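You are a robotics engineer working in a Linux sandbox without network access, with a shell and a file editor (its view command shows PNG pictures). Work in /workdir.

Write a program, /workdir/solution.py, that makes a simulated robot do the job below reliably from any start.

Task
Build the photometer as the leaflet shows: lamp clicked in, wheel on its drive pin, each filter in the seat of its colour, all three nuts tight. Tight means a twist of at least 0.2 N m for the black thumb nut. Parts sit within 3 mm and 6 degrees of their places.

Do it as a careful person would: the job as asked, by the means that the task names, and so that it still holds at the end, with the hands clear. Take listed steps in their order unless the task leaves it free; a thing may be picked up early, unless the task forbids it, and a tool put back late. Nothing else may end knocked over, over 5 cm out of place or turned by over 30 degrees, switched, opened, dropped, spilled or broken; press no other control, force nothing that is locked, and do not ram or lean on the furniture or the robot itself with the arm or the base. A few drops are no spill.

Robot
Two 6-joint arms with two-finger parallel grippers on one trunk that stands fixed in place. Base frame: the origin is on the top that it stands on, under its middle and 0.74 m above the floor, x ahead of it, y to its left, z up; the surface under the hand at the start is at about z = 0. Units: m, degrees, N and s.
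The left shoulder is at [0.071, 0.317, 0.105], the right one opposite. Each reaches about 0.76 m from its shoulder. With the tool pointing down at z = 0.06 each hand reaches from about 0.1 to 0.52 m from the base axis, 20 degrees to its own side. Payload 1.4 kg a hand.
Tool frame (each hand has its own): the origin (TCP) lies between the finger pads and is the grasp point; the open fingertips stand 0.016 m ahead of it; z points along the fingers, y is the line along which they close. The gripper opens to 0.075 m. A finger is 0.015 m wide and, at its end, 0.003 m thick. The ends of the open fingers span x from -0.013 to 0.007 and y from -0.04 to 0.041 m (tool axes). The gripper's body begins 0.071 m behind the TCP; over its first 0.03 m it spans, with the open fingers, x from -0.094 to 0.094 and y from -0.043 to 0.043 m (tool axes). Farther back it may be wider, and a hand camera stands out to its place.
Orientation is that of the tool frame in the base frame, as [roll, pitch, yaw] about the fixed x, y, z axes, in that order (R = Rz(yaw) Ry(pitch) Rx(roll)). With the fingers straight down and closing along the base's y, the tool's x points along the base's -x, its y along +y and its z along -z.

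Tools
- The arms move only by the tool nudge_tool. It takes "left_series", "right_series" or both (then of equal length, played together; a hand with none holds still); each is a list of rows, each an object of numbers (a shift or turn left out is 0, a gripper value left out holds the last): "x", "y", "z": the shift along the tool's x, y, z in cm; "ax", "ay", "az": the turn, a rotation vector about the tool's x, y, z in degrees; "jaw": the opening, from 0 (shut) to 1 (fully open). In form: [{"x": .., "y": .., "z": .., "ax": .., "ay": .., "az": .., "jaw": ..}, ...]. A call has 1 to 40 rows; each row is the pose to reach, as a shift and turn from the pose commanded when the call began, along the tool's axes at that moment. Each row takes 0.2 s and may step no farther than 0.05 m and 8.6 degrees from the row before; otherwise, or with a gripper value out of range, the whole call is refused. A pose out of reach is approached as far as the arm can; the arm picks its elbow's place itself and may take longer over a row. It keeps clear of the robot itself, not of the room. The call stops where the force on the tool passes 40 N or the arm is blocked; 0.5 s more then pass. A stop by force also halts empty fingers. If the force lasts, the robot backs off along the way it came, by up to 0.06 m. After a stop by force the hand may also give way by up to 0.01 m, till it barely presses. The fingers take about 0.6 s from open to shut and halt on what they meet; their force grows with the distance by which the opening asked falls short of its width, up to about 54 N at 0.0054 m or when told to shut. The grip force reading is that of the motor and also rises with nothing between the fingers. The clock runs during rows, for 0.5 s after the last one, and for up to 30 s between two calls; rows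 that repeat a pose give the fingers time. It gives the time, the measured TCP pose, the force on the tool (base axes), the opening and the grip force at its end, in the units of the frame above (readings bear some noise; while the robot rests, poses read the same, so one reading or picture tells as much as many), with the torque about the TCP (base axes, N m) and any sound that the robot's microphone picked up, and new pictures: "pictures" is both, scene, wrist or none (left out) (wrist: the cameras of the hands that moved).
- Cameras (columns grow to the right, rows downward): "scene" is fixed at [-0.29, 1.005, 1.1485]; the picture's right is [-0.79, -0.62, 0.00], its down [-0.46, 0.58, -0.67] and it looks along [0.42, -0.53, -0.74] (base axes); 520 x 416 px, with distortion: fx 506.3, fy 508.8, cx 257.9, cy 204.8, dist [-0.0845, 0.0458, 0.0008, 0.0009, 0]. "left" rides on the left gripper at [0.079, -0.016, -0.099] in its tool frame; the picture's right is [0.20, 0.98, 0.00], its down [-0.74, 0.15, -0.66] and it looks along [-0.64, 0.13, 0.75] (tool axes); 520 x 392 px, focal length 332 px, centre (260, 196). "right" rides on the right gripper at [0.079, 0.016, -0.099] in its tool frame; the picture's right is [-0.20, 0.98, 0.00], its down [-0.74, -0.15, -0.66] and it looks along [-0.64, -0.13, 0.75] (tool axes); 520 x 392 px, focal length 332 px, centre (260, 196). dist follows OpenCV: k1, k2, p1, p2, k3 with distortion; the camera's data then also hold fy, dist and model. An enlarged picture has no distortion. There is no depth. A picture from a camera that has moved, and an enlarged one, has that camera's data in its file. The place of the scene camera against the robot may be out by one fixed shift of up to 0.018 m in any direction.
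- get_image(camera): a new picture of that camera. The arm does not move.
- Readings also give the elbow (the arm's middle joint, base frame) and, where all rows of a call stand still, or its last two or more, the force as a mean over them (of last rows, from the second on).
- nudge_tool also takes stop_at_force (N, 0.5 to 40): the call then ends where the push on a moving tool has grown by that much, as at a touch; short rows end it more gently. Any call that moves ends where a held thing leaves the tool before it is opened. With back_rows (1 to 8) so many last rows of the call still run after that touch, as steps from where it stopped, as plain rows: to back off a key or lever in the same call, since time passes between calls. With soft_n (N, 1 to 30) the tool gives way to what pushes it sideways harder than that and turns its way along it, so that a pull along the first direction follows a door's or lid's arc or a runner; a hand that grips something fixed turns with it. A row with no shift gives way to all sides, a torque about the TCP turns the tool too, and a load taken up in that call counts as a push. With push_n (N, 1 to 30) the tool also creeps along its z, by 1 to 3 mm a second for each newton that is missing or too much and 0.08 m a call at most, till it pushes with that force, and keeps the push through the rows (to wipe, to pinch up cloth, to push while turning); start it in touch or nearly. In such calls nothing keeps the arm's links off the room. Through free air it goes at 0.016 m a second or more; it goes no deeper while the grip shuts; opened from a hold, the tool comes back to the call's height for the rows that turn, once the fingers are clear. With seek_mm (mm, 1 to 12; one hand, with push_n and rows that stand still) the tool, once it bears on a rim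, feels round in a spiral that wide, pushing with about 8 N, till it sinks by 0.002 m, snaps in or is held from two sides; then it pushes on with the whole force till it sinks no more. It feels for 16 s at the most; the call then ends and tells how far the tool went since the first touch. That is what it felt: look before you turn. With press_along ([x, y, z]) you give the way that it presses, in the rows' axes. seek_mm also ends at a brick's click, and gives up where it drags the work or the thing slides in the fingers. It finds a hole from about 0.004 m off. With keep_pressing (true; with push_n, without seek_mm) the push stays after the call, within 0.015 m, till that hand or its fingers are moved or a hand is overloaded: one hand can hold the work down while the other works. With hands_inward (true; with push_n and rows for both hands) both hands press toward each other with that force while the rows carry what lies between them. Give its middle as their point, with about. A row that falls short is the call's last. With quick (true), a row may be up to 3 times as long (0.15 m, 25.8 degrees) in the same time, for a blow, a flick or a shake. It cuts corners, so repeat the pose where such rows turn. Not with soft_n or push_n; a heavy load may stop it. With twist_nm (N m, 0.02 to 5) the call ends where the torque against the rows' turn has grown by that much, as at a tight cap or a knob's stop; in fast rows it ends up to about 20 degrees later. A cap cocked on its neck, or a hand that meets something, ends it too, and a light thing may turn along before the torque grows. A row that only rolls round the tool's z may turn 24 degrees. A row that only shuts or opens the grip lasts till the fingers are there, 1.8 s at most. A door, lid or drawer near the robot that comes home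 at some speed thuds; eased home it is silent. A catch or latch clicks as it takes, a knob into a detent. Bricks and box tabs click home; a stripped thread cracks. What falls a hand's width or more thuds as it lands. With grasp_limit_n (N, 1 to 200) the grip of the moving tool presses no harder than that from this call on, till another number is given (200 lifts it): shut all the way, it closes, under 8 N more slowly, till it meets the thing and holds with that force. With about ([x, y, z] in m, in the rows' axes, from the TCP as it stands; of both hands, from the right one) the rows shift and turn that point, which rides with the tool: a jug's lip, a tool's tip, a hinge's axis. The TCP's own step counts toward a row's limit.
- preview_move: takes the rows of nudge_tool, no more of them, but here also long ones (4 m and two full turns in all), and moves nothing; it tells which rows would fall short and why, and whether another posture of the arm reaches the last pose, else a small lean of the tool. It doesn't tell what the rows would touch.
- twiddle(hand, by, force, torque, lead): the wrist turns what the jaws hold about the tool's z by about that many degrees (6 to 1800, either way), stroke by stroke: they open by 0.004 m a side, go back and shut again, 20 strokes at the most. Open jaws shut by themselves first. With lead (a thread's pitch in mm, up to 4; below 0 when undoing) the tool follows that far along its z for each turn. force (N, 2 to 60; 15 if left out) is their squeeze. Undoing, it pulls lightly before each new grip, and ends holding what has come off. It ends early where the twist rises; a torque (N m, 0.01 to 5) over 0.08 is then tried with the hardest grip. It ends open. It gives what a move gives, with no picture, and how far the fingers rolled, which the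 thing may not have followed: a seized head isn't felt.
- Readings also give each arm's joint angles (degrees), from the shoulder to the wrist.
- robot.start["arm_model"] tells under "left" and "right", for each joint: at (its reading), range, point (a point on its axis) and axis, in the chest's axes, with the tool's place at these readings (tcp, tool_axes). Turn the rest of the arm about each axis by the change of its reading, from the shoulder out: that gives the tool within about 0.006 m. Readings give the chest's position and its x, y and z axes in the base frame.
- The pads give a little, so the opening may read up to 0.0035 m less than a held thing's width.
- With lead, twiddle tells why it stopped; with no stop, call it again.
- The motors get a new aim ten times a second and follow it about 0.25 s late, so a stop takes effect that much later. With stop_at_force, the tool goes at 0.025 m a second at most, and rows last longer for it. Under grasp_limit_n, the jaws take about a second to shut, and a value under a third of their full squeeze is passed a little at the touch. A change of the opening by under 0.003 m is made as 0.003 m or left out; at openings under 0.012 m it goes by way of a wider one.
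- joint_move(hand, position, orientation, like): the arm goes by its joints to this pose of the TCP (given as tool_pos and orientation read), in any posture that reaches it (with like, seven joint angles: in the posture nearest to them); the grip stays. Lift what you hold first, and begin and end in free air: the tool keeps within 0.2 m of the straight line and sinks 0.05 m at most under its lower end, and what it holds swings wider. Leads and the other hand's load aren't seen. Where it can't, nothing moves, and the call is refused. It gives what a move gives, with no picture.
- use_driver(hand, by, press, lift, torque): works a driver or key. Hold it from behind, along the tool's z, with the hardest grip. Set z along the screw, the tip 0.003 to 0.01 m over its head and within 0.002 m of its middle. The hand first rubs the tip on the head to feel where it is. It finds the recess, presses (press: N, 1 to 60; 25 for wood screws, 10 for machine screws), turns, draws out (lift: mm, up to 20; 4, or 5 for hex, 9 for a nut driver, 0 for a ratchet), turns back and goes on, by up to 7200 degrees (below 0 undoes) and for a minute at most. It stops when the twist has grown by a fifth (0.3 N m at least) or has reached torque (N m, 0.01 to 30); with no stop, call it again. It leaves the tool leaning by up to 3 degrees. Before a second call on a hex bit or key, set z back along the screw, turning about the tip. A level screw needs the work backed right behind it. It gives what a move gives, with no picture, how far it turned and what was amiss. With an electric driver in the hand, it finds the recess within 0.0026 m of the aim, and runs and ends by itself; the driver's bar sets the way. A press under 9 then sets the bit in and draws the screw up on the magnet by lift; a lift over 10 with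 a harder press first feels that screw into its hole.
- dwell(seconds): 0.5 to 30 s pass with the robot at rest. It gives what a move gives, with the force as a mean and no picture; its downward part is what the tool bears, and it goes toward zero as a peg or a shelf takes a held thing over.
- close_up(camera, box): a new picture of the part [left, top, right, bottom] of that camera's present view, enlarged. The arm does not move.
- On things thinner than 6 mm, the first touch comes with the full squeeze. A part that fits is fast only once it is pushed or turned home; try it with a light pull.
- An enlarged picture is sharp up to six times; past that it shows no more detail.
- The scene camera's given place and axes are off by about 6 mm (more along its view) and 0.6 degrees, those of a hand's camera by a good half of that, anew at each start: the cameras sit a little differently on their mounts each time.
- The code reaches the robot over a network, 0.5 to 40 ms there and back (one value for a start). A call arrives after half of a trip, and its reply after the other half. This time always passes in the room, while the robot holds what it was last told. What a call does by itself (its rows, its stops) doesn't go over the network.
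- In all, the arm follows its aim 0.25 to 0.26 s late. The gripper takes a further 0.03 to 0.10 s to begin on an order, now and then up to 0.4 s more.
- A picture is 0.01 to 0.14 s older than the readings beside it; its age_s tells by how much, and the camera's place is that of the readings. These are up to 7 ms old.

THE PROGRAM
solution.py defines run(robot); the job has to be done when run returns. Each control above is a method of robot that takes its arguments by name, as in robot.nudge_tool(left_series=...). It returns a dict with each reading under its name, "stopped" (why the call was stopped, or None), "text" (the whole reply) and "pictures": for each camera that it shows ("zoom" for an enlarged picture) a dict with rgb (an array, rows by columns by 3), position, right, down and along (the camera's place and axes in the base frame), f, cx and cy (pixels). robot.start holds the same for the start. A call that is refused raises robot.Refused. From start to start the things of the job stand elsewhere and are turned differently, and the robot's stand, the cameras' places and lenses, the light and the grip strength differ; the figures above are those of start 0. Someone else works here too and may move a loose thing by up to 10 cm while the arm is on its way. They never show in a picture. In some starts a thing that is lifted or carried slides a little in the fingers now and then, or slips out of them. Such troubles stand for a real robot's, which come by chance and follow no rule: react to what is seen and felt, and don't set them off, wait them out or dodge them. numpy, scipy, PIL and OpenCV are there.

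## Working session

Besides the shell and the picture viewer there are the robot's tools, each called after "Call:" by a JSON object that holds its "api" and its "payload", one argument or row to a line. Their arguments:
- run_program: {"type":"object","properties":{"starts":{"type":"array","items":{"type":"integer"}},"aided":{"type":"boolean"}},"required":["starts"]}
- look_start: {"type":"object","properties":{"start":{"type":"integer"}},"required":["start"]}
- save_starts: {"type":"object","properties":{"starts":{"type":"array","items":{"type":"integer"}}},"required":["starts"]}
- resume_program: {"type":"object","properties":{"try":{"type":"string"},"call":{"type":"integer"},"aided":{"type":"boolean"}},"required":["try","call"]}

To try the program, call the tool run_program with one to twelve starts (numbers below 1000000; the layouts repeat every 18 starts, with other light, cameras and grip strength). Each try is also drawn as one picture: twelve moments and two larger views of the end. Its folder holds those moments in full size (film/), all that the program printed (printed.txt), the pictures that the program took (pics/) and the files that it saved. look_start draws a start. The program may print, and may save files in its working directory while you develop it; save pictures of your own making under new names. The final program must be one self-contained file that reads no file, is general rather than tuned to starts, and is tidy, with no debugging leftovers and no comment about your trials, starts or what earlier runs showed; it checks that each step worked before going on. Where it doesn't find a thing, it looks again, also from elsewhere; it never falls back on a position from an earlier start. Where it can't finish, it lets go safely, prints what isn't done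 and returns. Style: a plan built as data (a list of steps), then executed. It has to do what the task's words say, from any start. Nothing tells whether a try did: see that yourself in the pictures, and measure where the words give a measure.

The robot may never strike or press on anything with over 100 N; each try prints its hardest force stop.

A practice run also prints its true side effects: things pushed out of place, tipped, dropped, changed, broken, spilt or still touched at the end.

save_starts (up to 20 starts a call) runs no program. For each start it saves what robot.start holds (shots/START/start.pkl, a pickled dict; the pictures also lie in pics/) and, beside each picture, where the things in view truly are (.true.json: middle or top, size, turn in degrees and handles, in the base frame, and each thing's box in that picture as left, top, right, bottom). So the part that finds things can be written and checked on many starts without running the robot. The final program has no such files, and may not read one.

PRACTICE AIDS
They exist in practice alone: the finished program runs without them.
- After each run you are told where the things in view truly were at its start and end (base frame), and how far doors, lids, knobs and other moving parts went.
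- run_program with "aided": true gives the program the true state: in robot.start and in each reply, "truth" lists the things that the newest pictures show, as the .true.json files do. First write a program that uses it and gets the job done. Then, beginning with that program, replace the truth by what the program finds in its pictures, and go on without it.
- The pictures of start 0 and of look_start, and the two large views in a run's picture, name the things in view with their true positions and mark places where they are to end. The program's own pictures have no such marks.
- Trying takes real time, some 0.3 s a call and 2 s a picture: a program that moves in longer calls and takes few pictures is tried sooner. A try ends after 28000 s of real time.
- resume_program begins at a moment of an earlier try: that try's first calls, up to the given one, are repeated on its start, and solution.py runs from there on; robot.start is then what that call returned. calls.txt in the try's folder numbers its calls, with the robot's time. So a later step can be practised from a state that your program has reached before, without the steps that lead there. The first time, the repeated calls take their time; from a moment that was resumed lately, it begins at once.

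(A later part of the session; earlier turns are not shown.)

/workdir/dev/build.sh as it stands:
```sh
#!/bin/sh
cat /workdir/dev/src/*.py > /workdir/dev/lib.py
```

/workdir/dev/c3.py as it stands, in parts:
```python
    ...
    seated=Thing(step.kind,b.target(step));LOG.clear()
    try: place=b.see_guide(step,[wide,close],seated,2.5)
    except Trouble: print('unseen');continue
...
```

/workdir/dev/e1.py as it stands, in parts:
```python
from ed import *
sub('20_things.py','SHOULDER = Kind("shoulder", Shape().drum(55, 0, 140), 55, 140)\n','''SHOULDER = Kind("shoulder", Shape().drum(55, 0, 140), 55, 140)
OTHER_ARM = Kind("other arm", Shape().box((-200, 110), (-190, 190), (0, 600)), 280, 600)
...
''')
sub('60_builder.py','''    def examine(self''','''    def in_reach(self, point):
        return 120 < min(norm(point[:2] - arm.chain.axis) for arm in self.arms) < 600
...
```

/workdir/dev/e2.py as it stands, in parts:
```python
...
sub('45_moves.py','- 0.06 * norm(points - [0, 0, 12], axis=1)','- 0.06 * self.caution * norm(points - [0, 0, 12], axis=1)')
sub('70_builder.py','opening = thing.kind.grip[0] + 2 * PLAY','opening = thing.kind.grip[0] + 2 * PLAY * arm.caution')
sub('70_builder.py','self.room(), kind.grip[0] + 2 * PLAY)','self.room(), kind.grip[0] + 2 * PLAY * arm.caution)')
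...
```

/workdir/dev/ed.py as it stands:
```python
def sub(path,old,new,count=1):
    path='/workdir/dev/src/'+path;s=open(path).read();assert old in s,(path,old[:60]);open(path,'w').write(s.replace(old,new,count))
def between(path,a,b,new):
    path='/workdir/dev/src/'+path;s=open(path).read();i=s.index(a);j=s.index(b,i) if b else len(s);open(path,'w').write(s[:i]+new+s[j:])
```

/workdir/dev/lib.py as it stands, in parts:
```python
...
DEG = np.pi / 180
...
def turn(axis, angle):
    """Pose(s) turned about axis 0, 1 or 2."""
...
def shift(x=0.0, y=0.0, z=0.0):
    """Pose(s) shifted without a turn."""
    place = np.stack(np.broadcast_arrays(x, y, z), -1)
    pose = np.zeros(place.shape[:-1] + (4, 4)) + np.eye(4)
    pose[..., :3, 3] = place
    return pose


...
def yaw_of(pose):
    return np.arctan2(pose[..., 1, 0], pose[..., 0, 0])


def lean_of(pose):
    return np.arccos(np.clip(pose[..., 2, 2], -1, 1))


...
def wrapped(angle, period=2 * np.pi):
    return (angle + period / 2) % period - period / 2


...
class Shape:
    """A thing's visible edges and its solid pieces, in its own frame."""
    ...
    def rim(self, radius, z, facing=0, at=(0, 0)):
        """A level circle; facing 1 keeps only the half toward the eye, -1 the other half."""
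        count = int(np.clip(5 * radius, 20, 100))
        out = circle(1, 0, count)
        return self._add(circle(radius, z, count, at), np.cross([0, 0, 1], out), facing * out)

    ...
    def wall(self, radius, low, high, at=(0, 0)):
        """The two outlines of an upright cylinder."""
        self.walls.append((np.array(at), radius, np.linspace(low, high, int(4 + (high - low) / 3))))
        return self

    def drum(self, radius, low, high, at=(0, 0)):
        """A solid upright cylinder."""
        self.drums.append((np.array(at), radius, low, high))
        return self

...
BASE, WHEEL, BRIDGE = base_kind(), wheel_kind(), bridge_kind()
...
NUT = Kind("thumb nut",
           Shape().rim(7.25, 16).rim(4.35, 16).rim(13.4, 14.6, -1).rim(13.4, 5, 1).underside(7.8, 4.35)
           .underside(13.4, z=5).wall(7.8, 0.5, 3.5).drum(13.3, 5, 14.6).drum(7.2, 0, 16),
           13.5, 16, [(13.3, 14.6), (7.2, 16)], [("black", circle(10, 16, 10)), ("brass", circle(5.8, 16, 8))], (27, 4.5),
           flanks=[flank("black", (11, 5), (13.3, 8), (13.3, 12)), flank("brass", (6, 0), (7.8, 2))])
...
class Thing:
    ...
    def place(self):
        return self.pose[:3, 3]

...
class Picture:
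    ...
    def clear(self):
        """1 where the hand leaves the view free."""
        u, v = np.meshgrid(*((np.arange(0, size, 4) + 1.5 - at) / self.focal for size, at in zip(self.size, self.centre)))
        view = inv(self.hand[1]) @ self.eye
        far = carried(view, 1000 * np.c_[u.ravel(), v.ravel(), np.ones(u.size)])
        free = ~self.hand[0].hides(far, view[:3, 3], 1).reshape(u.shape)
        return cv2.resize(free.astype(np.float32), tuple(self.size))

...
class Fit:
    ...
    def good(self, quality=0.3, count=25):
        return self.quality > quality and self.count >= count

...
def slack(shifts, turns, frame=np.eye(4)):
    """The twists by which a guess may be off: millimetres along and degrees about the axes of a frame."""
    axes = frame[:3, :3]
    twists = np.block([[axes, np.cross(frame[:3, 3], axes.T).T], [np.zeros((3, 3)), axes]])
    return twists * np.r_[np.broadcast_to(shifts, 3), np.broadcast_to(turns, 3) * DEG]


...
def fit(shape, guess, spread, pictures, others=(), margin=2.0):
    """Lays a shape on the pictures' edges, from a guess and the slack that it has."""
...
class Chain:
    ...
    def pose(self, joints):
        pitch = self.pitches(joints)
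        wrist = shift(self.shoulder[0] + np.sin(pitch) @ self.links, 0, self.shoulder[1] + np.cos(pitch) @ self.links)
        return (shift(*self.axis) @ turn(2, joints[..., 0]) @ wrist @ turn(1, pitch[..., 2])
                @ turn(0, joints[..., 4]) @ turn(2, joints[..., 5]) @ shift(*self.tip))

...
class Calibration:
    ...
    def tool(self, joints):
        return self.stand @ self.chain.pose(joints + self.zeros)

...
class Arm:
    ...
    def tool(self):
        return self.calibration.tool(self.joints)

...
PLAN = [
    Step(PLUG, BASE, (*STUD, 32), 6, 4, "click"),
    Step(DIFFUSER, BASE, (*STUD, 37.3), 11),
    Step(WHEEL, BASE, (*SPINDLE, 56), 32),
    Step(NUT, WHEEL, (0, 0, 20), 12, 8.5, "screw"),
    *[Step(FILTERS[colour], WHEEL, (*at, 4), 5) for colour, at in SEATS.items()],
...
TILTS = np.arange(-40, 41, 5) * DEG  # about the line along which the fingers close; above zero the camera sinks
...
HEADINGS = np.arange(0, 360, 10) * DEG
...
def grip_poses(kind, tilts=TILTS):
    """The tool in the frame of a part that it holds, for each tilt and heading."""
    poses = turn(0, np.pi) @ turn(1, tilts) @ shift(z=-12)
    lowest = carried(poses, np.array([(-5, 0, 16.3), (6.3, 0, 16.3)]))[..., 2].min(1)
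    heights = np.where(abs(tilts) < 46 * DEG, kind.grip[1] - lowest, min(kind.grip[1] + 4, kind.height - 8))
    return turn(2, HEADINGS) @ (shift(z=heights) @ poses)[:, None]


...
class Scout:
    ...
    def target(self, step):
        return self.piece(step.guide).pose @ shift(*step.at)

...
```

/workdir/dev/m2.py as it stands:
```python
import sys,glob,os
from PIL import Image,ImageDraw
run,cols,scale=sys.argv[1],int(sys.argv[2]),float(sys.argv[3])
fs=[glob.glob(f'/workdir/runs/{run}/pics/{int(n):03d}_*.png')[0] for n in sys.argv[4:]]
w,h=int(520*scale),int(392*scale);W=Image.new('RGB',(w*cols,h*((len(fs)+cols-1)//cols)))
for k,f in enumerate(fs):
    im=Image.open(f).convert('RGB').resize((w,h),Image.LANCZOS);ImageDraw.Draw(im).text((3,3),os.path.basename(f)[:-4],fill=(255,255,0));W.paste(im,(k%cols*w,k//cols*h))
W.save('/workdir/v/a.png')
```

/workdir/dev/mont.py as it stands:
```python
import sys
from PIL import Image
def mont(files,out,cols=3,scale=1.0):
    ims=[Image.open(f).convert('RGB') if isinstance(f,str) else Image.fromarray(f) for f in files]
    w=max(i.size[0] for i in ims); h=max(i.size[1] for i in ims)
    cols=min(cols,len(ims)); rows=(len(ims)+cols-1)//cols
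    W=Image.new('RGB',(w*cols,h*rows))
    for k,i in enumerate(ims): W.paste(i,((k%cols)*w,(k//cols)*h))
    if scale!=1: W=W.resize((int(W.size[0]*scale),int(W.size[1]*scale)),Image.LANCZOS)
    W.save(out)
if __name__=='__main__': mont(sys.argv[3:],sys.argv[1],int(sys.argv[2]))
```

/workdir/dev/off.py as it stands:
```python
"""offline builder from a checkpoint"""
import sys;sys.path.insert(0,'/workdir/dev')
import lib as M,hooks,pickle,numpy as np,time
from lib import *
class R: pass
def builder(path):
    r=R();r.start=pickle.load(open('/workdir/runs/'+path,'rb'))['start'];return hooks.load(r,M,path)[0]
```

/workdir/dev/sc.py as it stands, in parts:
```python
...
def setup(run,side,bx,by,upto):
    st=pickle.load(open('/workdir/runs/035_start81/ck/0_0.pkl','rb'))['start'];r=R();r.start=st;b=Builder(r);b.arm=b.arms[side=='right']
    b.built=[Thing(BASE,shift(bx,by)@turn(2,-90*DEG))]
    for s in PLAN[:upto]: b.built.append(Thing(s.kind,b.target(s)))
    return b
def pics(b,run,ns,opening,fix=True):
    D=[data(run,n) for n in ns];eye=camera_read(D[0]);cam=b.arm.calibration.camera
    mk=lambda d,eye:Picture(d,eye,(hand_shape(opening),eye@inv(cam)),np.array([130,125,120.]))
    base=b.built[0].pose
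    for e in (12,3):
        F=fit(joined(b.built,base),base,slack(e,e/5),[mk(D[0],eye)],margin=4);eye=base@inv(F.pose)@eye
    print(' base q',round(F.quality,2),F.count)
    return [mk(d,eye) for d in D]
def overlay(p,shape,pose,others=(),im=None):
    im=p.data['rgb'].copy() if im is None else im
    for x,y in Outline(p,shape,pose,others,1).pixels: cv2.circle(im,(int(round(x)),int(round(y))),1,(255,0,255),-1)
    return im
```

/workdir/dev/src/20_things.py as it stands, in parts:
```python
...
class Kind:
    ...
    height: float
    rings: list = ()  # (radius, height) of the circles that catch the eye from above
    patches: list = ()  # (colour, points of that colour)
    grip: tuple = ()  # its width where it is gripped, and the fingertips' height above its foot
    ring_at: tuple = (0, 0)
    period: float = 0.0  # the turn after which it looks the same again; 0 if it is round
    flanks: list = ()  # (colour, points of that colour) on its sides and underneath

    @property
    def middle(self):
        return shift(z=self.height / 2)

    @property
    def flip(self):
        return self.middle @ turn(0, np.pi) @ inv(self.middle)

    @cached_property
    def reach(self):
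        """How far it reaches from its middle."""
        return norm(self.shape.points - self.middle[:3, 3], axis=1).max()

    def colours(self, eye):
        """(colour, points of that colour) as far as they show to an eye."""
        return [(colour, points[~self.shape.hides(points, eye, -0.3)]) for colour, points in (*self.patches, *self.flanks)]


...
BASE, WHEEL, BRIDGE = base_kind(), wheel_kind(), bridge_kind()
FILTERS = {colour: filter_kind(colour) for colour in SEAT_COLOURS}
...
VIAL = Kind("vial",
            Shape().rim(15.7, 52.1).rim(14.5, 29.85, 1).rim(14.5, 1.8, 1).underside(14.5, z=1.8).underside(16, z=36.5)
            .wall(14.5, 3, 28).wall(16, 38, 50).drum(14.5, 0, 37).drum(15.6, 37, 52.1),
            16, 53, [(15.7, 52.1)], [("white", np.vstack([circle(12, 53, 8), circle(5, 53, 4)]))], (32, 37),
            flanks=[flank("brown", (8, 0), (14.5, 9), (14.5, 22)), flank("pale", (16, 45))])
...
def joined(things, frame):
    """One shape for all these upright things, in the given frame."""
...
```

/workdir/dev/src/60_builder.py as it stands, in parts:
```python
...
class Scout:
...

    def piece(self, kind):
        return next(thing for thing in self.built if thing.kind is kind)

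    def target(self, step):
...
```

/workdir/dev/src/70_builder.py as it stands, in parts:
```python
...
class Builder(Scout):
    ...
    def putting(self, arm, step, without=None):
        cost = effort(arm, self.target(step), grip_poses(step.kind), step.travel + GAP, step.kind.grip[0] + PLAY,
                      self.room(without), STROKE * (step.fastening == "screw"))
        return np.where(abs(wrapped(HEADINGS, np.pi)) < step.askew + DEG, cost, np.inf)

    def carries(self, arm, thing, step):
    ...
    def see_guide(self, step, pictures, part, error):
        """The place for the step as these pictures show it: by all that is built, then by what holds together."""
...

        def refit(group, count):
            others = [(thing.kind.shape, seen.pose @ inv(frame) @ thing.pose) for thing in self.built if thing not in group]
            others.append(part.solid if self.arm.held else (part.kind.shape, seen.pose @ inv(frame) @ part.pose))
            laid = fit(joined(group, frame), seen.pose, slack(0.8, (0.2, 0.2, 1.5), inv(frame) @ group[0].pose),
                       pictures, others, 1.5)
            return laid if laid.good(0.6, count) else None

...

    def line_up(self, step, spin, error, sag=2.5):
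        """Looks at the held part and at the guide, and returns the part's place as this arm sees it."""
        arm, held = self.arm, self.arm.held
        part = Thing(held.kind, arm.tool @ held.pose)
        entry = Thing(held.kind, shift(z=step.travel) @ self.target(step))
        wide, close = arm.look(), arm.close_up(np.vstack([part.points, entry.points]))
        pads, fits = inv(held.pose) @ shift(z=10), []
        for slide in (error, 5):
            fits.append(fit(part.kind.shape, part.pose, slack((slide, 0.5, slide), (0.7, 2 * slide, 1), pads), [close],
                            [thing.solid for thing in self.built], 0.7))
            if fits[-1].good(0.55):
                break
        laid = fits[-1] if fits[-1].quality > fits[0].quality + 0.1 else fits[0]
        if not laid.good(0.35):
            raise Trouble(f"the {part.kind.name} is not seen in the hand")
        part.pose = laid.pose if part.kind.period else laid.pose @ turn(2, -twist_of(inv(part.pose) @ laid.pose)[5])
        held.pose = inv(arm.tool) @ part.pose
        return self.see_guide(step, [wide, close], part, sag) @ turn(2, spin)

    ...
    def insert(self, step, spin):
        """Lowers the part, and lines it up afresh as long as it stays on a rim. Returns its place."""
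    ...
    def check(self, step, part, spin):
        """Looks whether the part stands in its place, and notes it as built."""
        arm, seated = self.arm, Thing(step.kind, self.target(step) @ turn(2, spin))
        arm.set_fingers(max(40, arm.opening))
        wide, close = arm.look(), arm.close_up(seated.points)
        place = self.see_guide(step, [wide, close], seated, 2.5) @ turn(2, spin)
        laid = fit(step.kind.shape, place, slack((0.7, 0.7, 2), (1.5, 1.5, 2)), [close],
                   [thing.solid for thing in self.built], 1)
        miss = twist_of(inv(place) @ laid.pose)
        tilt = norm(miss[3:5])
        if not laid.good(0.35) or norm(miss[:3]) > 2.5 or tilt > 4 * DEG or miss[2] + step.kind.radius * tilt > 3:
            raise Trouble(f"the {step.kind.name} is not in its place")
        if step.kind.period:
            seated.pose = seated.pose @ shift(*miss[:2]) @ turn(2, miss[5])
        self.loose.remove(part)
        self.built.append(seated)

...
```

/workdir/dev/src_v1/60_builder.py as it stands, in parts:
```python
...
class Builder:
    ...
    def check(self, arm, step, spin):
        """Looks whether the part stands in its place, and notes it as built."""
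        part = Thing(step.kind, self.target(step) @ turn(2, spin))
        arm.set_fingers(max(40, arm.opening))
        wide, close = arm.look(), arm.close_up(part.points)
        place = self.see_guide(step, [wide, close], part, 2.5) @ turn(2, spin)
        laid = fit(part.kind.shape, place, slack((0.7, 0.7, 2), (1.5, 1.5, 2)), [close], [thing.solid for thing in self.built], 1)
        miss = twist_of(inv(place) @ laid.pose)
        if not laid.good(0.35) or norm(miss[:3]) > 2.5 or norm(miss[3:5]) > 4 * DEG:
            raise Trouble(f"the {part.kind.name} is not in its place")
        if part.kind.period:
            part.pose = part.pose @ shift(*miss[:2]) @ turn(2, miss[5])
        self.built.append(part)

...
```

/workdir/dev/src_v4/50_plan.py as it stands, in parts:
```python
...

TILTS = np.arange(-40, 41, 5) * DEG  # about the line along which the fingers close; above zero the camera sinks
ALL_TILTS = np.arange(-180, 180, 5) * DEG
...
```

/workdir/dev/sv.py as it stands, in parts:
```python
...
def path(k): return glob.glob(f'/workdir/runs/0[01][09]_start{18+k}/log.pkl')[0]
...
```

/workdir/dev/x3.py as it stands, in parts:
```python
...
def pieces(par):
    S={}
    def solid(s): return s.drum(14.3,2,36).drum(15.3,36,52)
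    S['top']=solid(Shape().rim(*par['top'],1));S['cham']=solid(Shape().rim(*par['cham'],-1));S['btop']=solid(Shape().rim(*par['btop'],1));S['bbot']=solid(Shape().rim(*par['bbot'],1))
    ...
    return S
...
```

```bash
cd /workdir/dev; cat > /tmp/e.py <<'E'
import sys; sys.path.insert(0,'/workdir/dev')
from ed import *
between('70_builder.py','        def refit(group, count):','    def line_up(','''        def refit(group, count, views=pictures):
            moved = seen.pose @ inv(frame)
            others = [(thing.kind.shape, moved @ thing.pose) for thing in self.built if thing not in group]
            laid = fit(joined(group, frame), seen.pose, slack(0.8, (0.2, 0.2, 1.5), inv(frame) @ group[0].pose),
                       views, others + [part.solid], 1.5)
            return laid if laid.good(0.6, count) else None

        turning = self.pieces(WHEEL, *FILTERS.values())
        if turning:
            wheel, rest = refit(turning[:1], 50), refit([thing for thing in self.built if thing not in turning], 150)
            if wheel and rest:
                turned = turning[0].pose @ turn(2, 0.7 * yaw_of(inv(rest.pose) @ wheel.pose)) @ inv(turning[0].pose)
                for thing in turning:
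                    thing.pose = turned @ thing.pose
            seen = (wheel if step.guide is WHEEL else rest) or seen
        if step.guide is BRIDGE:
            seen = refit(self.pieces(BRIDGE, VIAL), 50, pictures[::-1]) or seen
        return seen.pose @ at

''')
sub('60_builder.py','''    def piece(self, kind):
        return next(thing for thing in self.built if thing.kind is kind)
''','''    def pieces(self, *kinds):
        return [thing for thing in self.built if thing.kind in kinds]

    def piece(self, kind):
        return self.pieces(kind)[0]
''')
sub('70_builder.py','''self.see_guide(step, [wide, close], seated, 2.5)''','''self.see_guide(step, [wide, close], part, 2.5)''')
sub('70_builder.py','''        return np.where(abs(wrapped(HEADINGS, np.pi)) < step.askew + DEG, cost, np.inf)
''','''        in_view = (abs(wrapped(HEADINGS, np.pi)) < step.askew + DEG) & (TILTS[:, None] > step.kind.least_tilt)
        return np.where(in_view, cost, np.inf)
''')
sub('20_things.py','''    @cached_property
    def reach(self):''','''    @property
    def least_tilt(self):
        """The tilt of the hand below which the top of a tall part hides its foot from the camera."""
        return (-18 if self.height > 30 else -90) * DEG

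    @cached_property
    def reach(self):''')
E
python /tmp/e.py; sh build.sh; sed -i 's/place=b.see_guide(step,\[wide,close\],seated,2.5)/place=b.see_guide(step,[wide,close],Thing(VIAL,E@T@shift(*rng.normal(size=3)*.7)),2.5)/' c3.py; python c3.py; timeout 500 python t18.py 8 13 14 15 17 | sed 's/lam.*whi[^ ]*//' | cut -c1-330
```

```text
 base q 0.7 1270
1219 2 1 True stored [0.1 1.6] | [0.3 2.  0.6] q0.78 n1572 | [0.1 3.1 0. ] q0.86 n393 | [-0.1  2.3  0.5] q0.86 n623 | [ 0.1  2.4 -0.3] q0.73 n159
1219 2 1 True stored [-0.5  0.5] | [0.  1.3 1.1] q0.78 n1604 | [-0.4  1.9  0.2] q0.84 n386 | [-0.4  1.5  0.5] q0.82 n631 | [ 0.1  2.1 -0.1] q0.72 n171
1219 2 1 True stored [-0.3  1.8] | [-0.1  2.2  0.6] q0.77 n1555 | [-0.3  3.3 -0.1] q0.88 n377 | [-0.5  2.5  0.3] q0.84 n620 | [ 0.1  2.4 -0.3] q0.69 n167
1219 2 1 True stored [-0.6  1.6] | [-0.3  2.1  0.6] q0.78 n1551 | [-0.6  3.2 -0.1] q0.87 n380 | [-0.9  2.4  0.3] q0.83 n617 | [ 0.1  2.3 -0.1] q0.71 n155
 base q 0.7 1173
 base q 0.7 1094
1278 2 1 True stored [0.6 1.5] | [0.7 2.  1.2] q0.75 n1343 | [0.9 2.8 0.8] q0.84 n287 | [ 0.6  2.7 -0.3] q0.83 n592 | [-0.4  2.2  1.1] q0.53 n119
1278 2 1 False stored [-0.9  1.1] | [-0.8  1.4  1.2] q0.78 n1378 | [-0.6  2.4  0.6] q0.84 n276 | [-0.8  2.2 -0.1] q0.82 n649 | [-0.6  1.5  1.5] q0.61 n171
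1278 2 1 True stored [0.1 2. ] | [-0.2  2.5  0.6] q0.76 n1384 | [ 0.3  3.9 -0.4] q0.84 n271 | [ 0.1  3.2 -0.4] q0.83 n646 | [ 1.4  4.  -2.5] q0.54 n119
7
 8 wall26:535  spa:r10z42 spa:r10z33 bri:r-0z53 thu:r5z31 thu:r5z29 via:r-30z25 hoo:r-20z29L17 42s
13 wall18:555  spa:l10z25 spa:l10z31 bri:l20z118 thu:l5z25 thu:l5z30 via:r-5@420,-40:l15z25 hoo:l15z74 61s
14 wall29:545  spa:r15z25 spa:r10z34 bri:r-5z74 thu:r10z25 thu:r5z26 via:r15z25 hoo:l-35z44 46s
15 wall26:570  spa:r-20z25L8 spa:r10z25 bri:r15z26 thu:r15z25 thu:r5z27 via:r15z36 hoo:l-30z159L50 39s
17 wall25:530  spa:l15z26 spa:l-15z25 bri:l-15z52 thu:l10z25 thu:l15z25 via:l-10z123L14 hoo:l15z25 39s
```

```bash
cd /workdir/dev; cat > c6.py <<'E'
from sc import *
from mont import mont
run='036_start85';step=PLAN[17];ims=[];fit0=M.fit;LOG=[]
def f(*a):
    F=fit0(*a);LOG.append(F);return F
for n in (1104,1107,1112,1115,1118,1123,1126,1129,1134,1139,1142,1145,1150):
    b=setup(run,'left',335,300,17);wide,close=pics(b,run,(n,n+1),30.5);T=b.target(step);tool=wide.hand[1]
    best=None
    for tilt in (-40,-30):
        G=grip_poses(VIAL,np.array([tilt*DEG]))[0,0];F=fit0(VIAL.shape,tool@inv(G),slack((5,5,5),(2,4,.01),shift(z=42)),[close],[],.7)
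        if best is None or F.quality>best.quality: best=F
    V=best.pose;b.arm.held=Thing(VIAL,np.eye(4));M.fit=f;LOG.clear()
    try: place=b.see_guide(step,[wide,close],Thing(VIAL,V),2.5)
    except Trouble as e: print(e)
    M.fit=fit0;B=b.piece(BRIDGE).pose
    print(n,'tool',tool[:3,3],'lean',round(180-lean_of(tool)/DEG),f'q{best.quality:.2f} n{best.count} foot',(inv(T)@V)[:3,3],'top',(inv(T)@V@shift(z=52))[:3,3],'lean',round(lean_of(V)/DEG,1),*[f'| {(inv(B)@F.pose)[:3,3]} q{F.quality:.2f} n{F.count}' for F in LOG[2:]])
    if n in(1107,1112,1123): ims+=[overlay(wide,joined(b.built,B),LOG[0].pose,[(VIAL.shape,V)]),overlay(close,VIAL.shape,V,[],overlay(close,BRIDGE.shape,place@shift(z=-8),[(VIAL.shape,V)]))]
mont(ims[::2]+ims[1::2],'/workdir/v/a.png',3)
E
python c6.py | grep -v "base q"
```

```text
1104 tool [335.4 274.9 163.2] lean 24 q0.33 n115 foot [-19.9  18.7  30.5] top [ 5.4 -5.8 68.7] lean 42.7 | [-0.3  0.2 -0.1] q0.80 n524 | [ 0.4  2.3 -0.8] q0.70 n41
1107 tool [336.2 270.  161.2] lean 28 q0.40 n116 foot [-18.3  18.6  29.6] top [11.5 -3.9 65.7] lean 46.0 | [-0.2  0.3  0. ] q0.78 n568 | [ 0.  -0.7 -0.3] q0.57 n104
1112 tool [333.4 272.7 148.1] lean 29 q0.35 n114 foot [-20.   19.1  17.4] top [ 8.1 -7.1 52.4] lean 47.7 | [-0.3  0.3 -0.1] q0.78 n516 | [ 1.3  1.7 -1. ] q0.62 n37
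1115 tool [337.7 273.3 165. ] lean 29 q0.34 n113 foot [-20.2  22.5  32.8] top [ 7.6 -2.4 68.9] lean 46.0 | [-0.3  0.1 -0.1] q0.76 n555 | [-0.2 -0.2  0.5] q0.53 n91
1118 tool [333.2 273.7 159.2] lean 30 q0.34 n114 foot [-21.7  19.1  29.5] top [ 6.8 -7.2 64.1] lean 48.3 | [-0.2  0.2 -0.1] q0.77 n508 | [ 0.7 -0.4 -0.7] q0.70 n28
1123 tool [341.4 281.  149.9] lean 38 q0.43 n111 foot [-34.6  28.1  25.1] top [-0.3  2.3 54.5] lean 55.6 | [-0.2  0.3  0.2] q0.75 n587 | [ 0.1 -0.8 -0.3] q0.78 n101
1126 tool [337.2 273.1 163. ] lean 31 q0.39 n111 foot [-21.6  22.6  32. ] top [ 7.6 -2.6 66.8] lean 47.9 | [-0.3  0.1 -0. ] q0.75 n545 | [-0.1 -0.6 -0.4] q0.46 n78
1129 tool [334.7 274.1 158.3] lean 31 q0.39 n113 foot [-22.7  20.3  28.4] top [ 6.5 -5.6 62.7] lean 48.7 | [-0.3  0.2 -0.2] q0.77 n508 | [ 0.1 -0.3 -1.1] q0.68 n37
1134 tool [342.1 280.9 149.9] lean 38 q0.41 n111 foot [-32.5  31.7  25.4] top [-1.1  2.3 54.6] lean 55.9 | [-0.2  0.3  0.1] q0.76 n585 | [ 0.1 -0.9 -0.3] q0.77 n101
1139 tool [342.2 280.  150.1] lean 37 q0.34 n110 foot [-31.5  32.4  29.1] top [ 0.9  2.3 56.4] lean 58.4 | [-0.2  0.3  0.1] q0.77 n578 | [ 0.  -0.9 -0.2] q0.80 n85
1142 tool [336.5 272.2 162. ] lean 31 q0.39 n112 foot [-21.   22.8  32.3] top [ 8.5 -3.5 66.1] lean 49.5 | [-0.2  0.2  0. ] q0.76 n550 | [-0.  -0.7 -0.4] q0.49 n81
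1145 tool [336.1 272.5 162.2] lean 31 q0.39 n112 foot [-21.4  22.7  33. ] top [ 8.3 -4.1 66.2] lean 50.3 | [-0.3  0.2 -0.1] q0.76 n546 | [ 1.3  3.6 -0.7] q0.69 n29
1150 tool [341.8 280.9 150. ] lean 37 q0.40 n111 foot [-33.5  29.9  25.1] top [-0.1  2.7 54.2] lean 55.9 | [-0.2  0.3  0.2] q0.76 n595 | [ 0.1 -0.8 -0.3] q0.78 n89
```

View /workdir/v/a.png

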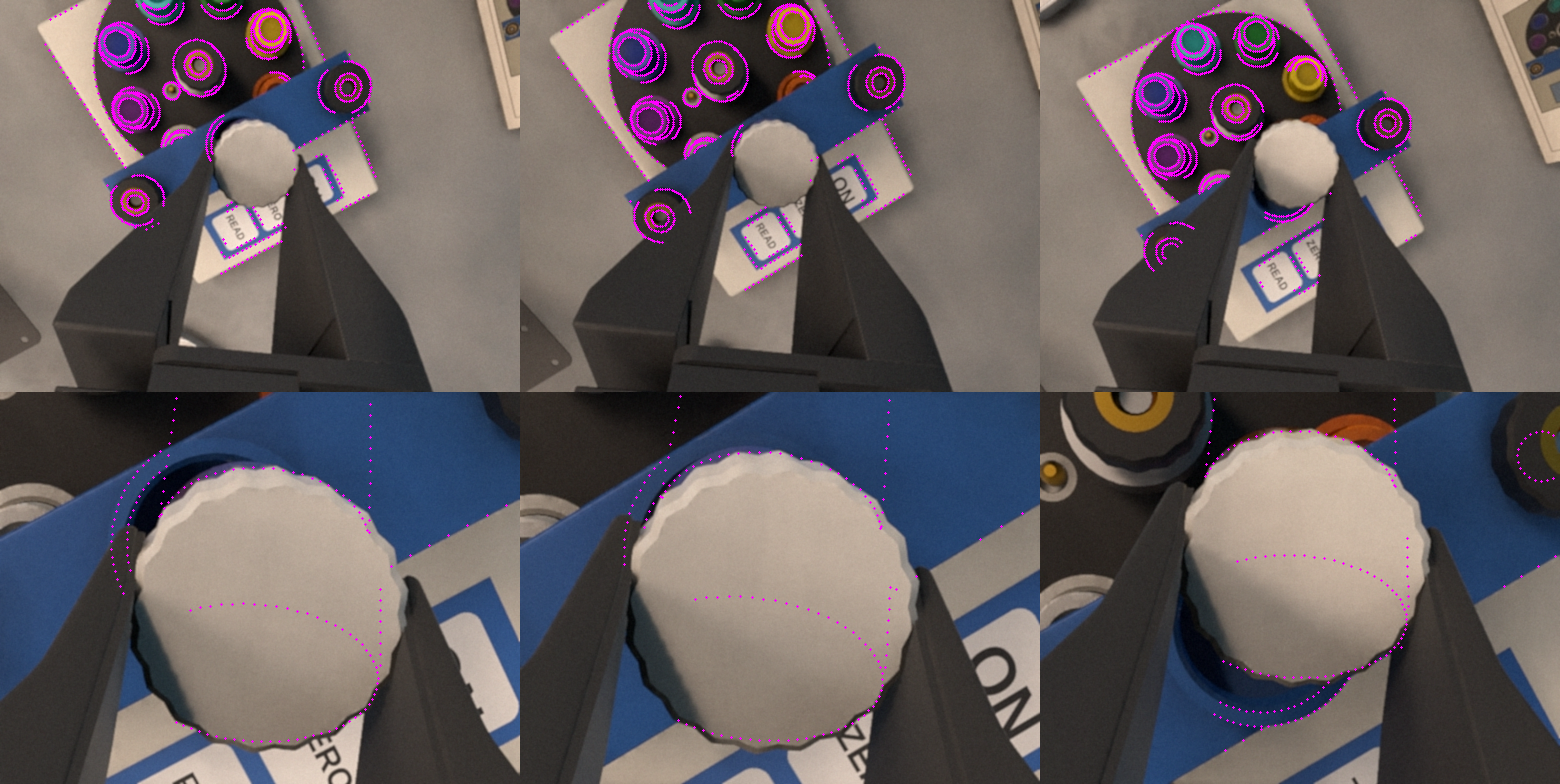

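```bash
cd /workdir/dev; sed -i 's/for tilt in (-40,-30)/for tilt in (25,30,35,40)/' c6.py; python c6.py | grep -v "base q"
```

```text
1104 tool [335.4 274.9 163.2] lean 24 q0.73 n67 foot [ 5.8 -5.5 28.3] top [-2.6  1.3 79.2] lean 11.9 | [-0.2  0.2 -0.1] q0.75 n610 | [ 0.  -0.7 -0.4] q0.65 n148
1107 tool [336.2 270.  161.2] lean 28 q0.74 n67 foot [10.8 -4.8 27. ] top [ 2.4  1.5 78. ] lean 11.7 | [-0.2  0.2 -0. ] q0.74 n638 | [ 0.1 -0.8 -0.3] q0.65 n163
1112 tool [333.4 272.7 148.1] lean 29 q0.73 n82 foot [-0.4  0.  13.5] top [-0.1 -1.2 65.5] lean 1.4 | [-0.3  0.2 -0.1] q0.74 n588 | [-0.1 -0.8 -0.3] q0.54 n110
1115 tool [337.7 273.3 165. ] lean 29 q0.70 n66 foot [ 4.8 -0.6 30.2] top [-0.7  3.4 81.7] lean 7.5 | [-0.3  0.1 -0.1] q0.76 n589 | [ 0.  -0.9 -0.4] q0.55 n118
1118 tool [333.2 273.7 159.2] lean 30 q0.68 n66 foot [ 3.2 -5.1 24.5] top [-1.  -1.1 76.2] lean 6.3 | [-0.3  0.2 -0.1] q0.77 n538 | [-0.1 -0.8 -0.4] q0.72 n65
1123 tool [341.4 281.  149.9] lean 38 q0.77 n66 foot [-8.4  5.8 14.8] top [-7.7  6.9 66.7] lean 1.4 | [-0.2  0.3  0.2] q0.74 n595 | [ 0.1 -0.8 -0.3] q0.77 n105
1126 tool [337.2 273.1 163. ] lean 31 q0.72 n82 foot [-1.1  3.5 28.8] top [-0.2  2.5 80.8] lean 1.5 | [-0.3  0.1 -0. ] q0.76 n551 | [-0.2 -0.8 -0.4] q0.55 n91
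1129 tool [334.7 274.1 158.3] lean 31 q0.69 n66 foot [ 3.4 -4.6 24.6] top [-1.4  0.2 76.1] lean 7.5 | [-0.3  0.2 -0.2] q0.78 n508 | [-0.1 -0.7 -0.5] q0.72 n42
1134 tool [342.1 280.9 149.9] lean 38 q0.76 n83 foot [-8.1  3.6 15.6] top [-7.5  7.9 67.4] lean 4.7 | [-0.2  0.3  0.1] q0.76 n591 | [ 0.1 -0.9 -0.3] q0.77 n105
1139 tool [342.2 280.  150.1] lean 37 q0.76 n67 foot [-5.5  5.7 15.1] top [-6.8  7.9 67. ] lean 2.8 | [-0.2  0.3  0.1] q0.77 n578 | [ 0.  -0.9 -0.2] q0.80 n85
1142 tool [336.5 272.2 162. ] lean 31 q0.72 n66 foot [ 4.6 -1.8 28.3] top [ 0.5  1.9 80. ] lean 6.1 | [-0.2  0.2 -0. ] q0.76 n562 | [-0.  -0.8 -0.4] q0.59 n93
1145 tool [336.1 272.5 162.2] lean 31 q0.72 n67 foot [ 3.4 -1.5 26.7] top [ 0.4  1.9 78.5] lean 5.0 | [-0.3  0.2 -0.1] q0.76 n564 | [-0.1 -0.7 -0.5] q0.60 n92
1150 tool [341.8 280.9 150. ] lean 37 q0.77 n67 foot [-6.6  6.2 14.8] top [-7.7  7.3 66.8] lean 1.7 | [-0.2  0.3  0.2] q0.77 n591 | [ 0.  -0.8 -0.3] q0.78 n89
```

```bash
cd /workdir/dev; cat > /tmp/e.py <<'E'
import sys; sys.path.insert(0,'/workdir/dev')
from ed import *
sub('20_things.py','''    def least_tilt(self):
        """The tilt of the hand below which the top of a tall part hides its foot from the camera."""
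        return (-18 if self.height > 30 else -90) * DEG
''','''    def steepest(self):
        """The tilt of the hand beyond which the top of a tall part hides its foot from the camera."""
        return (18 if self.height > 30 else 90) * DEG
''')
sub('70_builder.py','(TILTS[:, None] > step.kind.least_tilt)','(TILTS[:, None] < step.kind.steepest)')
sub('50_plan.py','above zero the camera sinks','above zero the camera rises')
sub('70_builder.py','''        if not laid.good(0.35) or norm(miss[:3]) > 2.5 or tilt > 4 * DEG or miss[2] + step.kind.radius * tilt > 3:
''','''        if (not laid.good(0.35) or norm(miss[:2]) > 3.5 or abs(miss[2]) > 2.5 or tilt > 5 * DEG
                or miss[2] + step.kind.radius * tilt > 3):
''')
E
python /tmp/e.py; sh build.sh; (timeout 570 python t18.py 0 1 2 3 4 5 6 7 8 > a.txt &  timeout 570 python t18.py 9 10 11 12 13 14 15 16 17 > b.txt; wait); cat a.txt b.txt | sed 's/lam.*whi[^ ]*//' | cut -c1-330
```

```text
 0 wall26:575  spa:l15z26 spa:l20z38 bri:r35z50 thu:l5z34 thu:l-0z25 via:l30z25 hoo:l15z25 44s
 1 wall35:560  spa:r15z41 spa:r10z36 bri:r10z77 thu:r10z25 thu:r5z25 via:r10z26 hoo:r20z78 55s
 2 wall27:545  spa:r25z46 spa:r15z34 bri:r-10z26 thu:r20z26 thu:r10z25 via:r20z90 hoo:l20z25 45s
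 3 wall21:560  spa:l10z25 spa:l10z31 bri:l30z25 thu:l10z25 thu:l5z25 via:l40z25 hoo:l25z25 42s
 4 wall22:580  spa:r-15z25 spa:r10z34 bri:r20z68 thu:r15z25 thu:r5z26 via:r15z44 hoo:l25z25 42s
 5 wall37:570  spa:r15z36 spa:r10z29 bri:r10z60 thu:r10z25 thu:r5z25 via:r15z25 hoo:l35z25 53s
 6 wall32:505  spa:l15z50 spa:l10z25 bri:l20z114 thu:l5z32 thu:l5z26 via:l10z53 hoo:l15z41 52s
 7 wall33:520  spa:r15z26 spa:r10z44 bri:r15z104 thu:r10z30 thu:r5z31 via:r15z89 hoo:l20z25 53s
 8 wall26:535  spa:r10z42 spa:r10z33 bri:r-0z53 thu:r5z31 thu:r5z29 via:r40z25 hoo:r20z28 38s
 9 wall23:545  spa:r15z25 spa:r10z32 bri:r10z53 thu:r10z25 thu:r5z26 via:r-10z25 hoo:l35z25 43s
10 wall27:565  spa:r10z26 spa:r10z42 bri:r-10z52 thu:r5z25 thu:r5z42 via:r10z25 hoo:r40z25 45s
11 wall25:565  spa:l10z25 spa:l10z49 bri:l10z92 thu:l5z25 thu:l-0z34 via:r40z25 hoo:l20z25 47s
12 wall31:525  spa:r15z25 spa:r10z45 bri:r20z25 thu:r10z25 thu:r5z36 via:r10z25 hoo:l35z25 47s
13 wall18:555  spa:l10z25 spa:l10z31 bri:l20z118 thu:l5z25 thu:l5z30 via:r-5@390,-100:l20z25 hoo:l15z74 61s
14 wall29:545  spa:r15z25 spa:r10z34 bri:r-5z74 thu:r10z25 thu:r5z26 via:r15z25 hoo:l35z25 46s
15 wall26:570  spa:r20z42 spa:r10z32 bri:r15z26 thu:r15z25 thu:r5z27 via:r15z36 hoo:l25z107 42s
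16 wall23:565  spa:l15z26 spa:l10z39 bri:l-0z96 thu:l10z25 thu:l5z32 via:l10z45 hoo:l20z103 41s
17 wall25:530  spa:l15z26 spa:l-15z25 bri:l-15z52 thu:l10z25 thu:l15z25 via:l-10z123L14 hoo:l15z25 40s
```

```bash
cd /workdir/runs/036_start85; L=$(ls pics/*zoom.png | sed 's/pics\///' | sort -n | awk -F_ '$1>715 && $1<900 {print $1}'); echo $L | wc -w; python /workdir/dev/m2.py 036_start85 8 0.36 $(echo $L | cut -d' ' -f1-48)
```

```text
33
```

View /workdir/v/a.png

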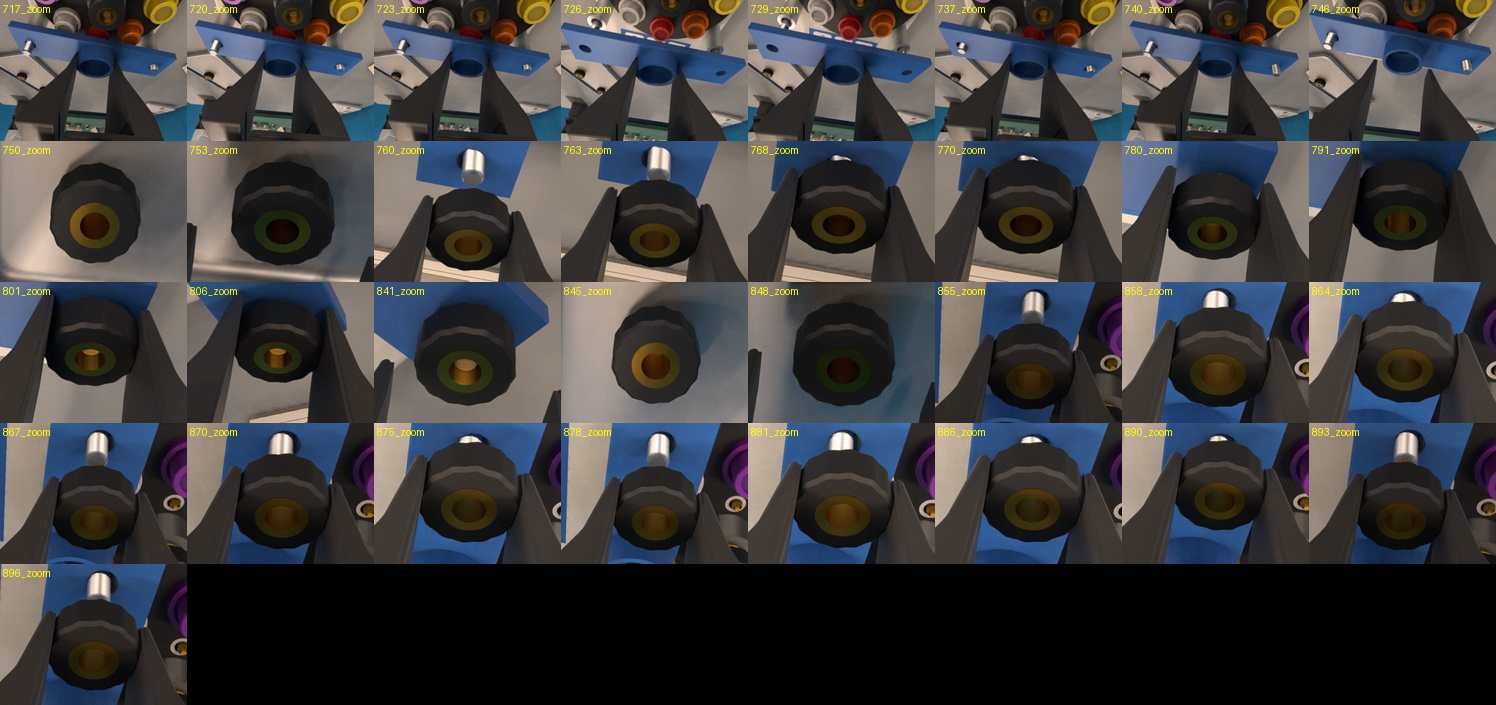

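```bash
cd /workdir/dev; cat > c7.py <<'E'
from sc import *
from mont import mont
run='036_start85';ims=[];fit0=M.fit;LOG=[]
def f(*a):
    F=fit0(*a);LOG.append(F);return F
post=Shape().wall(4,89,99).rim(3,100,-1).drum(4,80,99)
for n in (854,857,863,866,869,874,877,880,885,889,892,895):
    b=setup(run,'left',335,300,16);step=min(PLAN[15:17],key=lambda s:b.target(s)[0,3]);b.built[-1]=Thing(NUT,b.target(max(PLAN[15:17],key=lambda s:b.target(s)[0,3])))
    wide,close=pics(b,run,(n,n+1),25.5);T=b.target(step);tool=wide.hand[1]
    best=None
    for tilt in (-10,-5,0):
        G=grip_poses(NUT,np.array([tilt*DEG]))[0,0];F=fit0(NUT.shape,tool@inv(G),slack((3,3,3),(2,4,.01),shift(z=8)),[close],[],.7)
        if best is None or F.quality>best.quality: best=F
    V=best.pose;b.arm.held=Thing(NUT,np.eye(4));M.fit=f;LOG.clear()
    try: place=b.see_guide(step,[wide,close],Thing(NUT,V),2.5)
    except Trouble as e: print(e)
    M.fit=fit0;B=b.piece(BASE).pose;at=shift(*step.at)
    print(n,'tool',tool[:3,3],f'q{best.quality:.2f} n{best.count} foot',V[:3,3]-T[:3,3],'lean',round(lean_of(V)/DEG,1),*[f'| {(F.pose@at)[:3,3]-T[:3,3]} q{F.quality:.2f} n{F.count}' for F in LOG])
    if n in(857,863,880): ims+=[overlay(wide,joined(b.built,B),LOG[-1].pose,[(NUT.shape,V)]),overlay(close,NUT.shape,V,[],overlay(close,post,place@shift(z=-88),[(NUT.shape,V)]))]
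mont(ims[::2]+ims[1::2],'/workdir/v/a.png',3)
E
python c7.py | grep -v "base q"
```

```text
854 tool [273.8 287.6 129.3] q0.71 n103 foot [ 1.3  0.4 26.6] lean 0.5 | [-0.1 -0.   0. ] q0.73 n1212 | [ 1.3 -1.1  0.2] q0.72 n371 | [-0.3  1.1  0.6] q0.87 n437
857 tool [268.5 288.2 125.5] q0.75 n102 foot [-3.9  1.1 22.6] lean 0.4 | [ 0.  -0.1  0. ] q0.75 n1040 | [ 1.3 -1.2  0. ] q0.70 n283 | [-0.2  1.1  0.8] q0.87 n392
863 tool [271.3 288.7 115.6] q0.80 n102 foot [-1.   1.6 12.9] lean 0.9 | [ 0.  -0.1  0. ] q0.75 n984 | [ 1.3 -1.1  0.1] q0.72 n273 | [-0.1  0.9  0.5] q0.85 n378
866 tool [275.1 287.9 128.2] q0.71 n102 foot [ 2.7  0.7 25.5] lean 0.6 | [-0.  -0.1  0.1] q0.72 n1246 | [ 1.3 -1.2  0.7] q0.74 n388 | [-0.2  1.   0.5] q0.87 n448
869 tool [270.7 288.2 125.2] q0.73 n102 foot [-1.9  1.1 22.6] lean 0.7 | [-0. -0. -0.] q0.73 n1061 | [ 1.2 -1.1  0.2] q0.70 n303 | [-0.1  1.3  0.7] q0.86 n396
874 tool [270.7 288.1 115.6] q0.81 n102 foot [-1.5  1.  12.9] lean 1.3 | [ 0.  -0.1  0. ] q0.75 n982 | [ 1.4 -0.9 -0.2] q0.72 n268 | [-0.1  1.   0.6] q0.85 n377
877 tool [274.8 287.7 128.3] q0.73 n102 foot [ 2.3  0.6 25.6] lean 0.6 | [-0.   0.   0.1] q0.72 n1236 | [ 1.3 -1.2  0.6] q0.74 n385 | [-0.3  1.1  0.6] q0.87 n444
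880 tool [269.1 288.2 125.4] q0.76 n102 foot [-3.5  1.1 22.8] lean 0.6 | [-0.  -0.1 -0. ] q0.74 n1045 | [ 1.3 -1.1  0.1] q0.70 n292 | [-0.1  1.2  0.7] q0.86 n393
885 tool [270.4 288.6 115.6] q0.80 n103 foot [-1.6  1.4 12.8] lean 1.4 | [ 0. -0.  0.] q0.75 n981 | [ 1.4 -0.9 -0.1] q0.72 n268 | [-0.1  0.9  0.6] q0.86 n377
889 tool [270.4 288.5 115.3] q0.80 n104 foot [-1.5  1.4 12.5] lean 1.9 | [ 0.  -0.1  0. ] q0.74 n1019 | [ 1.2 -1.1  0.3] q0.71 n285 | [-0.2  1.   0.6] q0.85 n385
892 tool [277.6 287.6 120.8] q0.72 n103 foot [ 5.3  0.3 18.2] lean 1.0 | [-0.   0.1 -0. ] q0.72 n1141 | [ 1.4 -1.1  0.1] q0.73 n352 | [-0.2  1.3  0.7] q0.86 n405
895 tool [273.5 287.1 124.7] q0.72 n104 foot [ 1.3 -0.2 22. ] lean 1.2 | [-0. -0.  0.] q0.72 n1130 | [ 1.3 -1.1  0. ] q0.72 n336 | [-0.1  1.3  0.7] q0.85 n412
```

View /workdir/v/a.png

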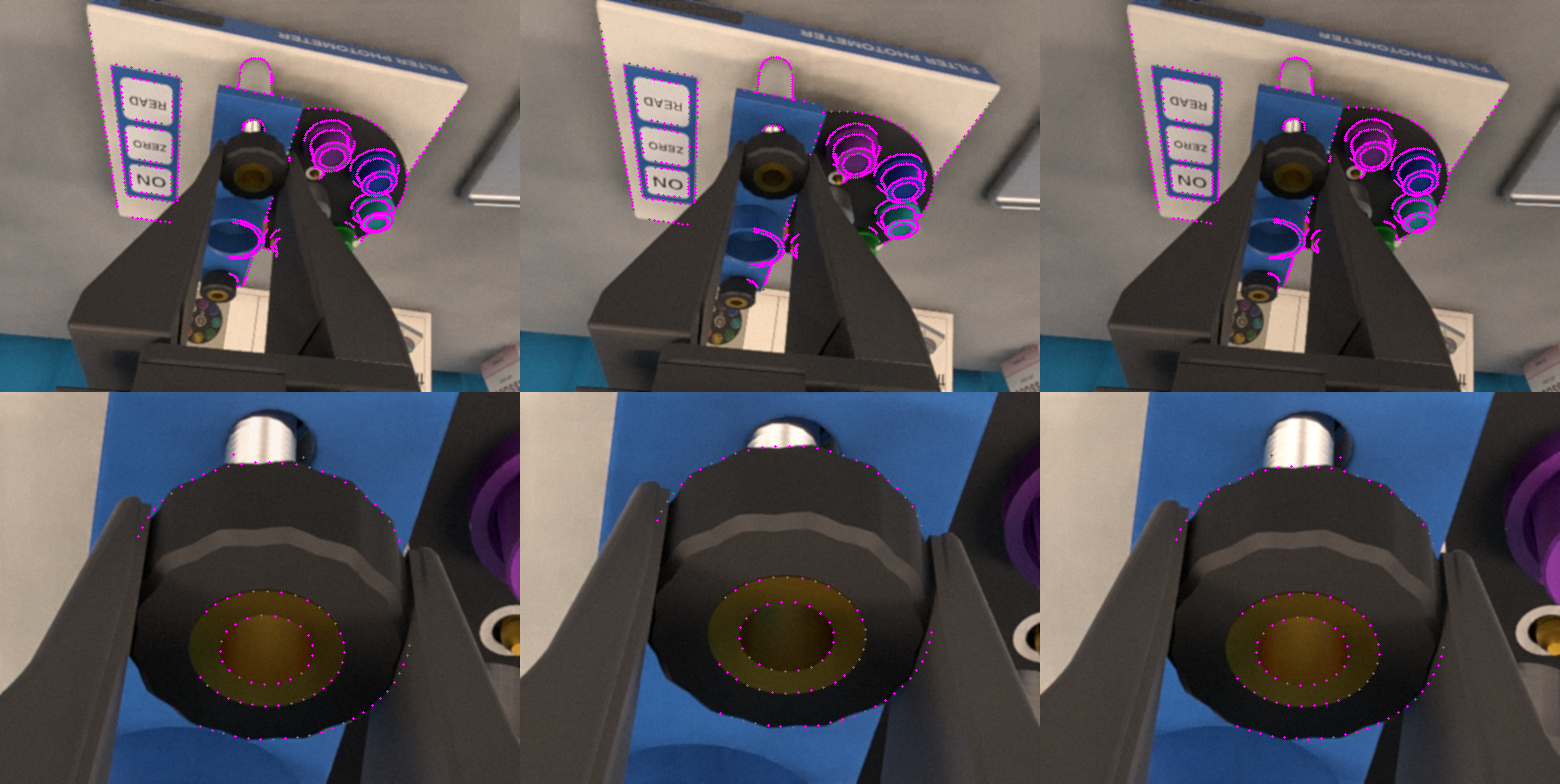

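```bash
cd /workdir/dev; cat > c8.py <<'E'
import re,glob,collections,sys
T=collections.defaultdict(list)
for f in sorted(glob.glob('/workdir/runs/0[2-9][0-9]_*/log.txt')):
    if f.split('/')[3]<sys.argv[1]: continue
    for m in re.finditer(r'STEP (\d+) (\d+) .*?(?=\nSTEP|\Z)',open(f).read(),re.S):
        L=re.findall(r'^#\d+ \d+s . (\S+)',m[0],re.M);s=' '.join(L)
        n=len(re.findall(r'run<run(?: run<run)* lower<insert',s));w=s.count('wiggle')+s.count('seek')
        if n: T[int(m[1])].append(f'{n}{"w"*w}')
for k in sorted(T): print(k,' '.join(T[k]))
E
python c8.py 027; cd /workdir/runs/036_start85; python - <<'E'
import glob,os
P=sorted(int(os.path.basename(f).split('_')[0]) for f in glob.glob('pics/*.png'));P=[p for p in P if p]
C=[l.split() for l in open('calls.txt') if 'get_image' in l or 'close_up' in l]
print(len(P),len(C),[(p,c[0]) for p,c in zip(P,C) if p in(863,864,874,875,1112,1113,717,720)])
E
```

```text
0 1 1 2
1 1 1 1
2 1 1 1
3 2 1 1
4 1 1 2
5 1 1 1
6 1 1 1
7 1 1 1
8 1 1 1
9 1 1 1
10 1 1 1
11 1 1 1
12 1 1 1
13 1 1 1
14 1 5 1 1w
15 1 2 2
16 1 5 5 5 5 5 5 1 1
17 1 1 1
18 1 1www 1w
459 459 [(717, '669'), (720, '672'), (863, '810'), (864, '811'), (874, '821'), (875, '822'), (1112, '1054'), (1113, '1055')]
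```

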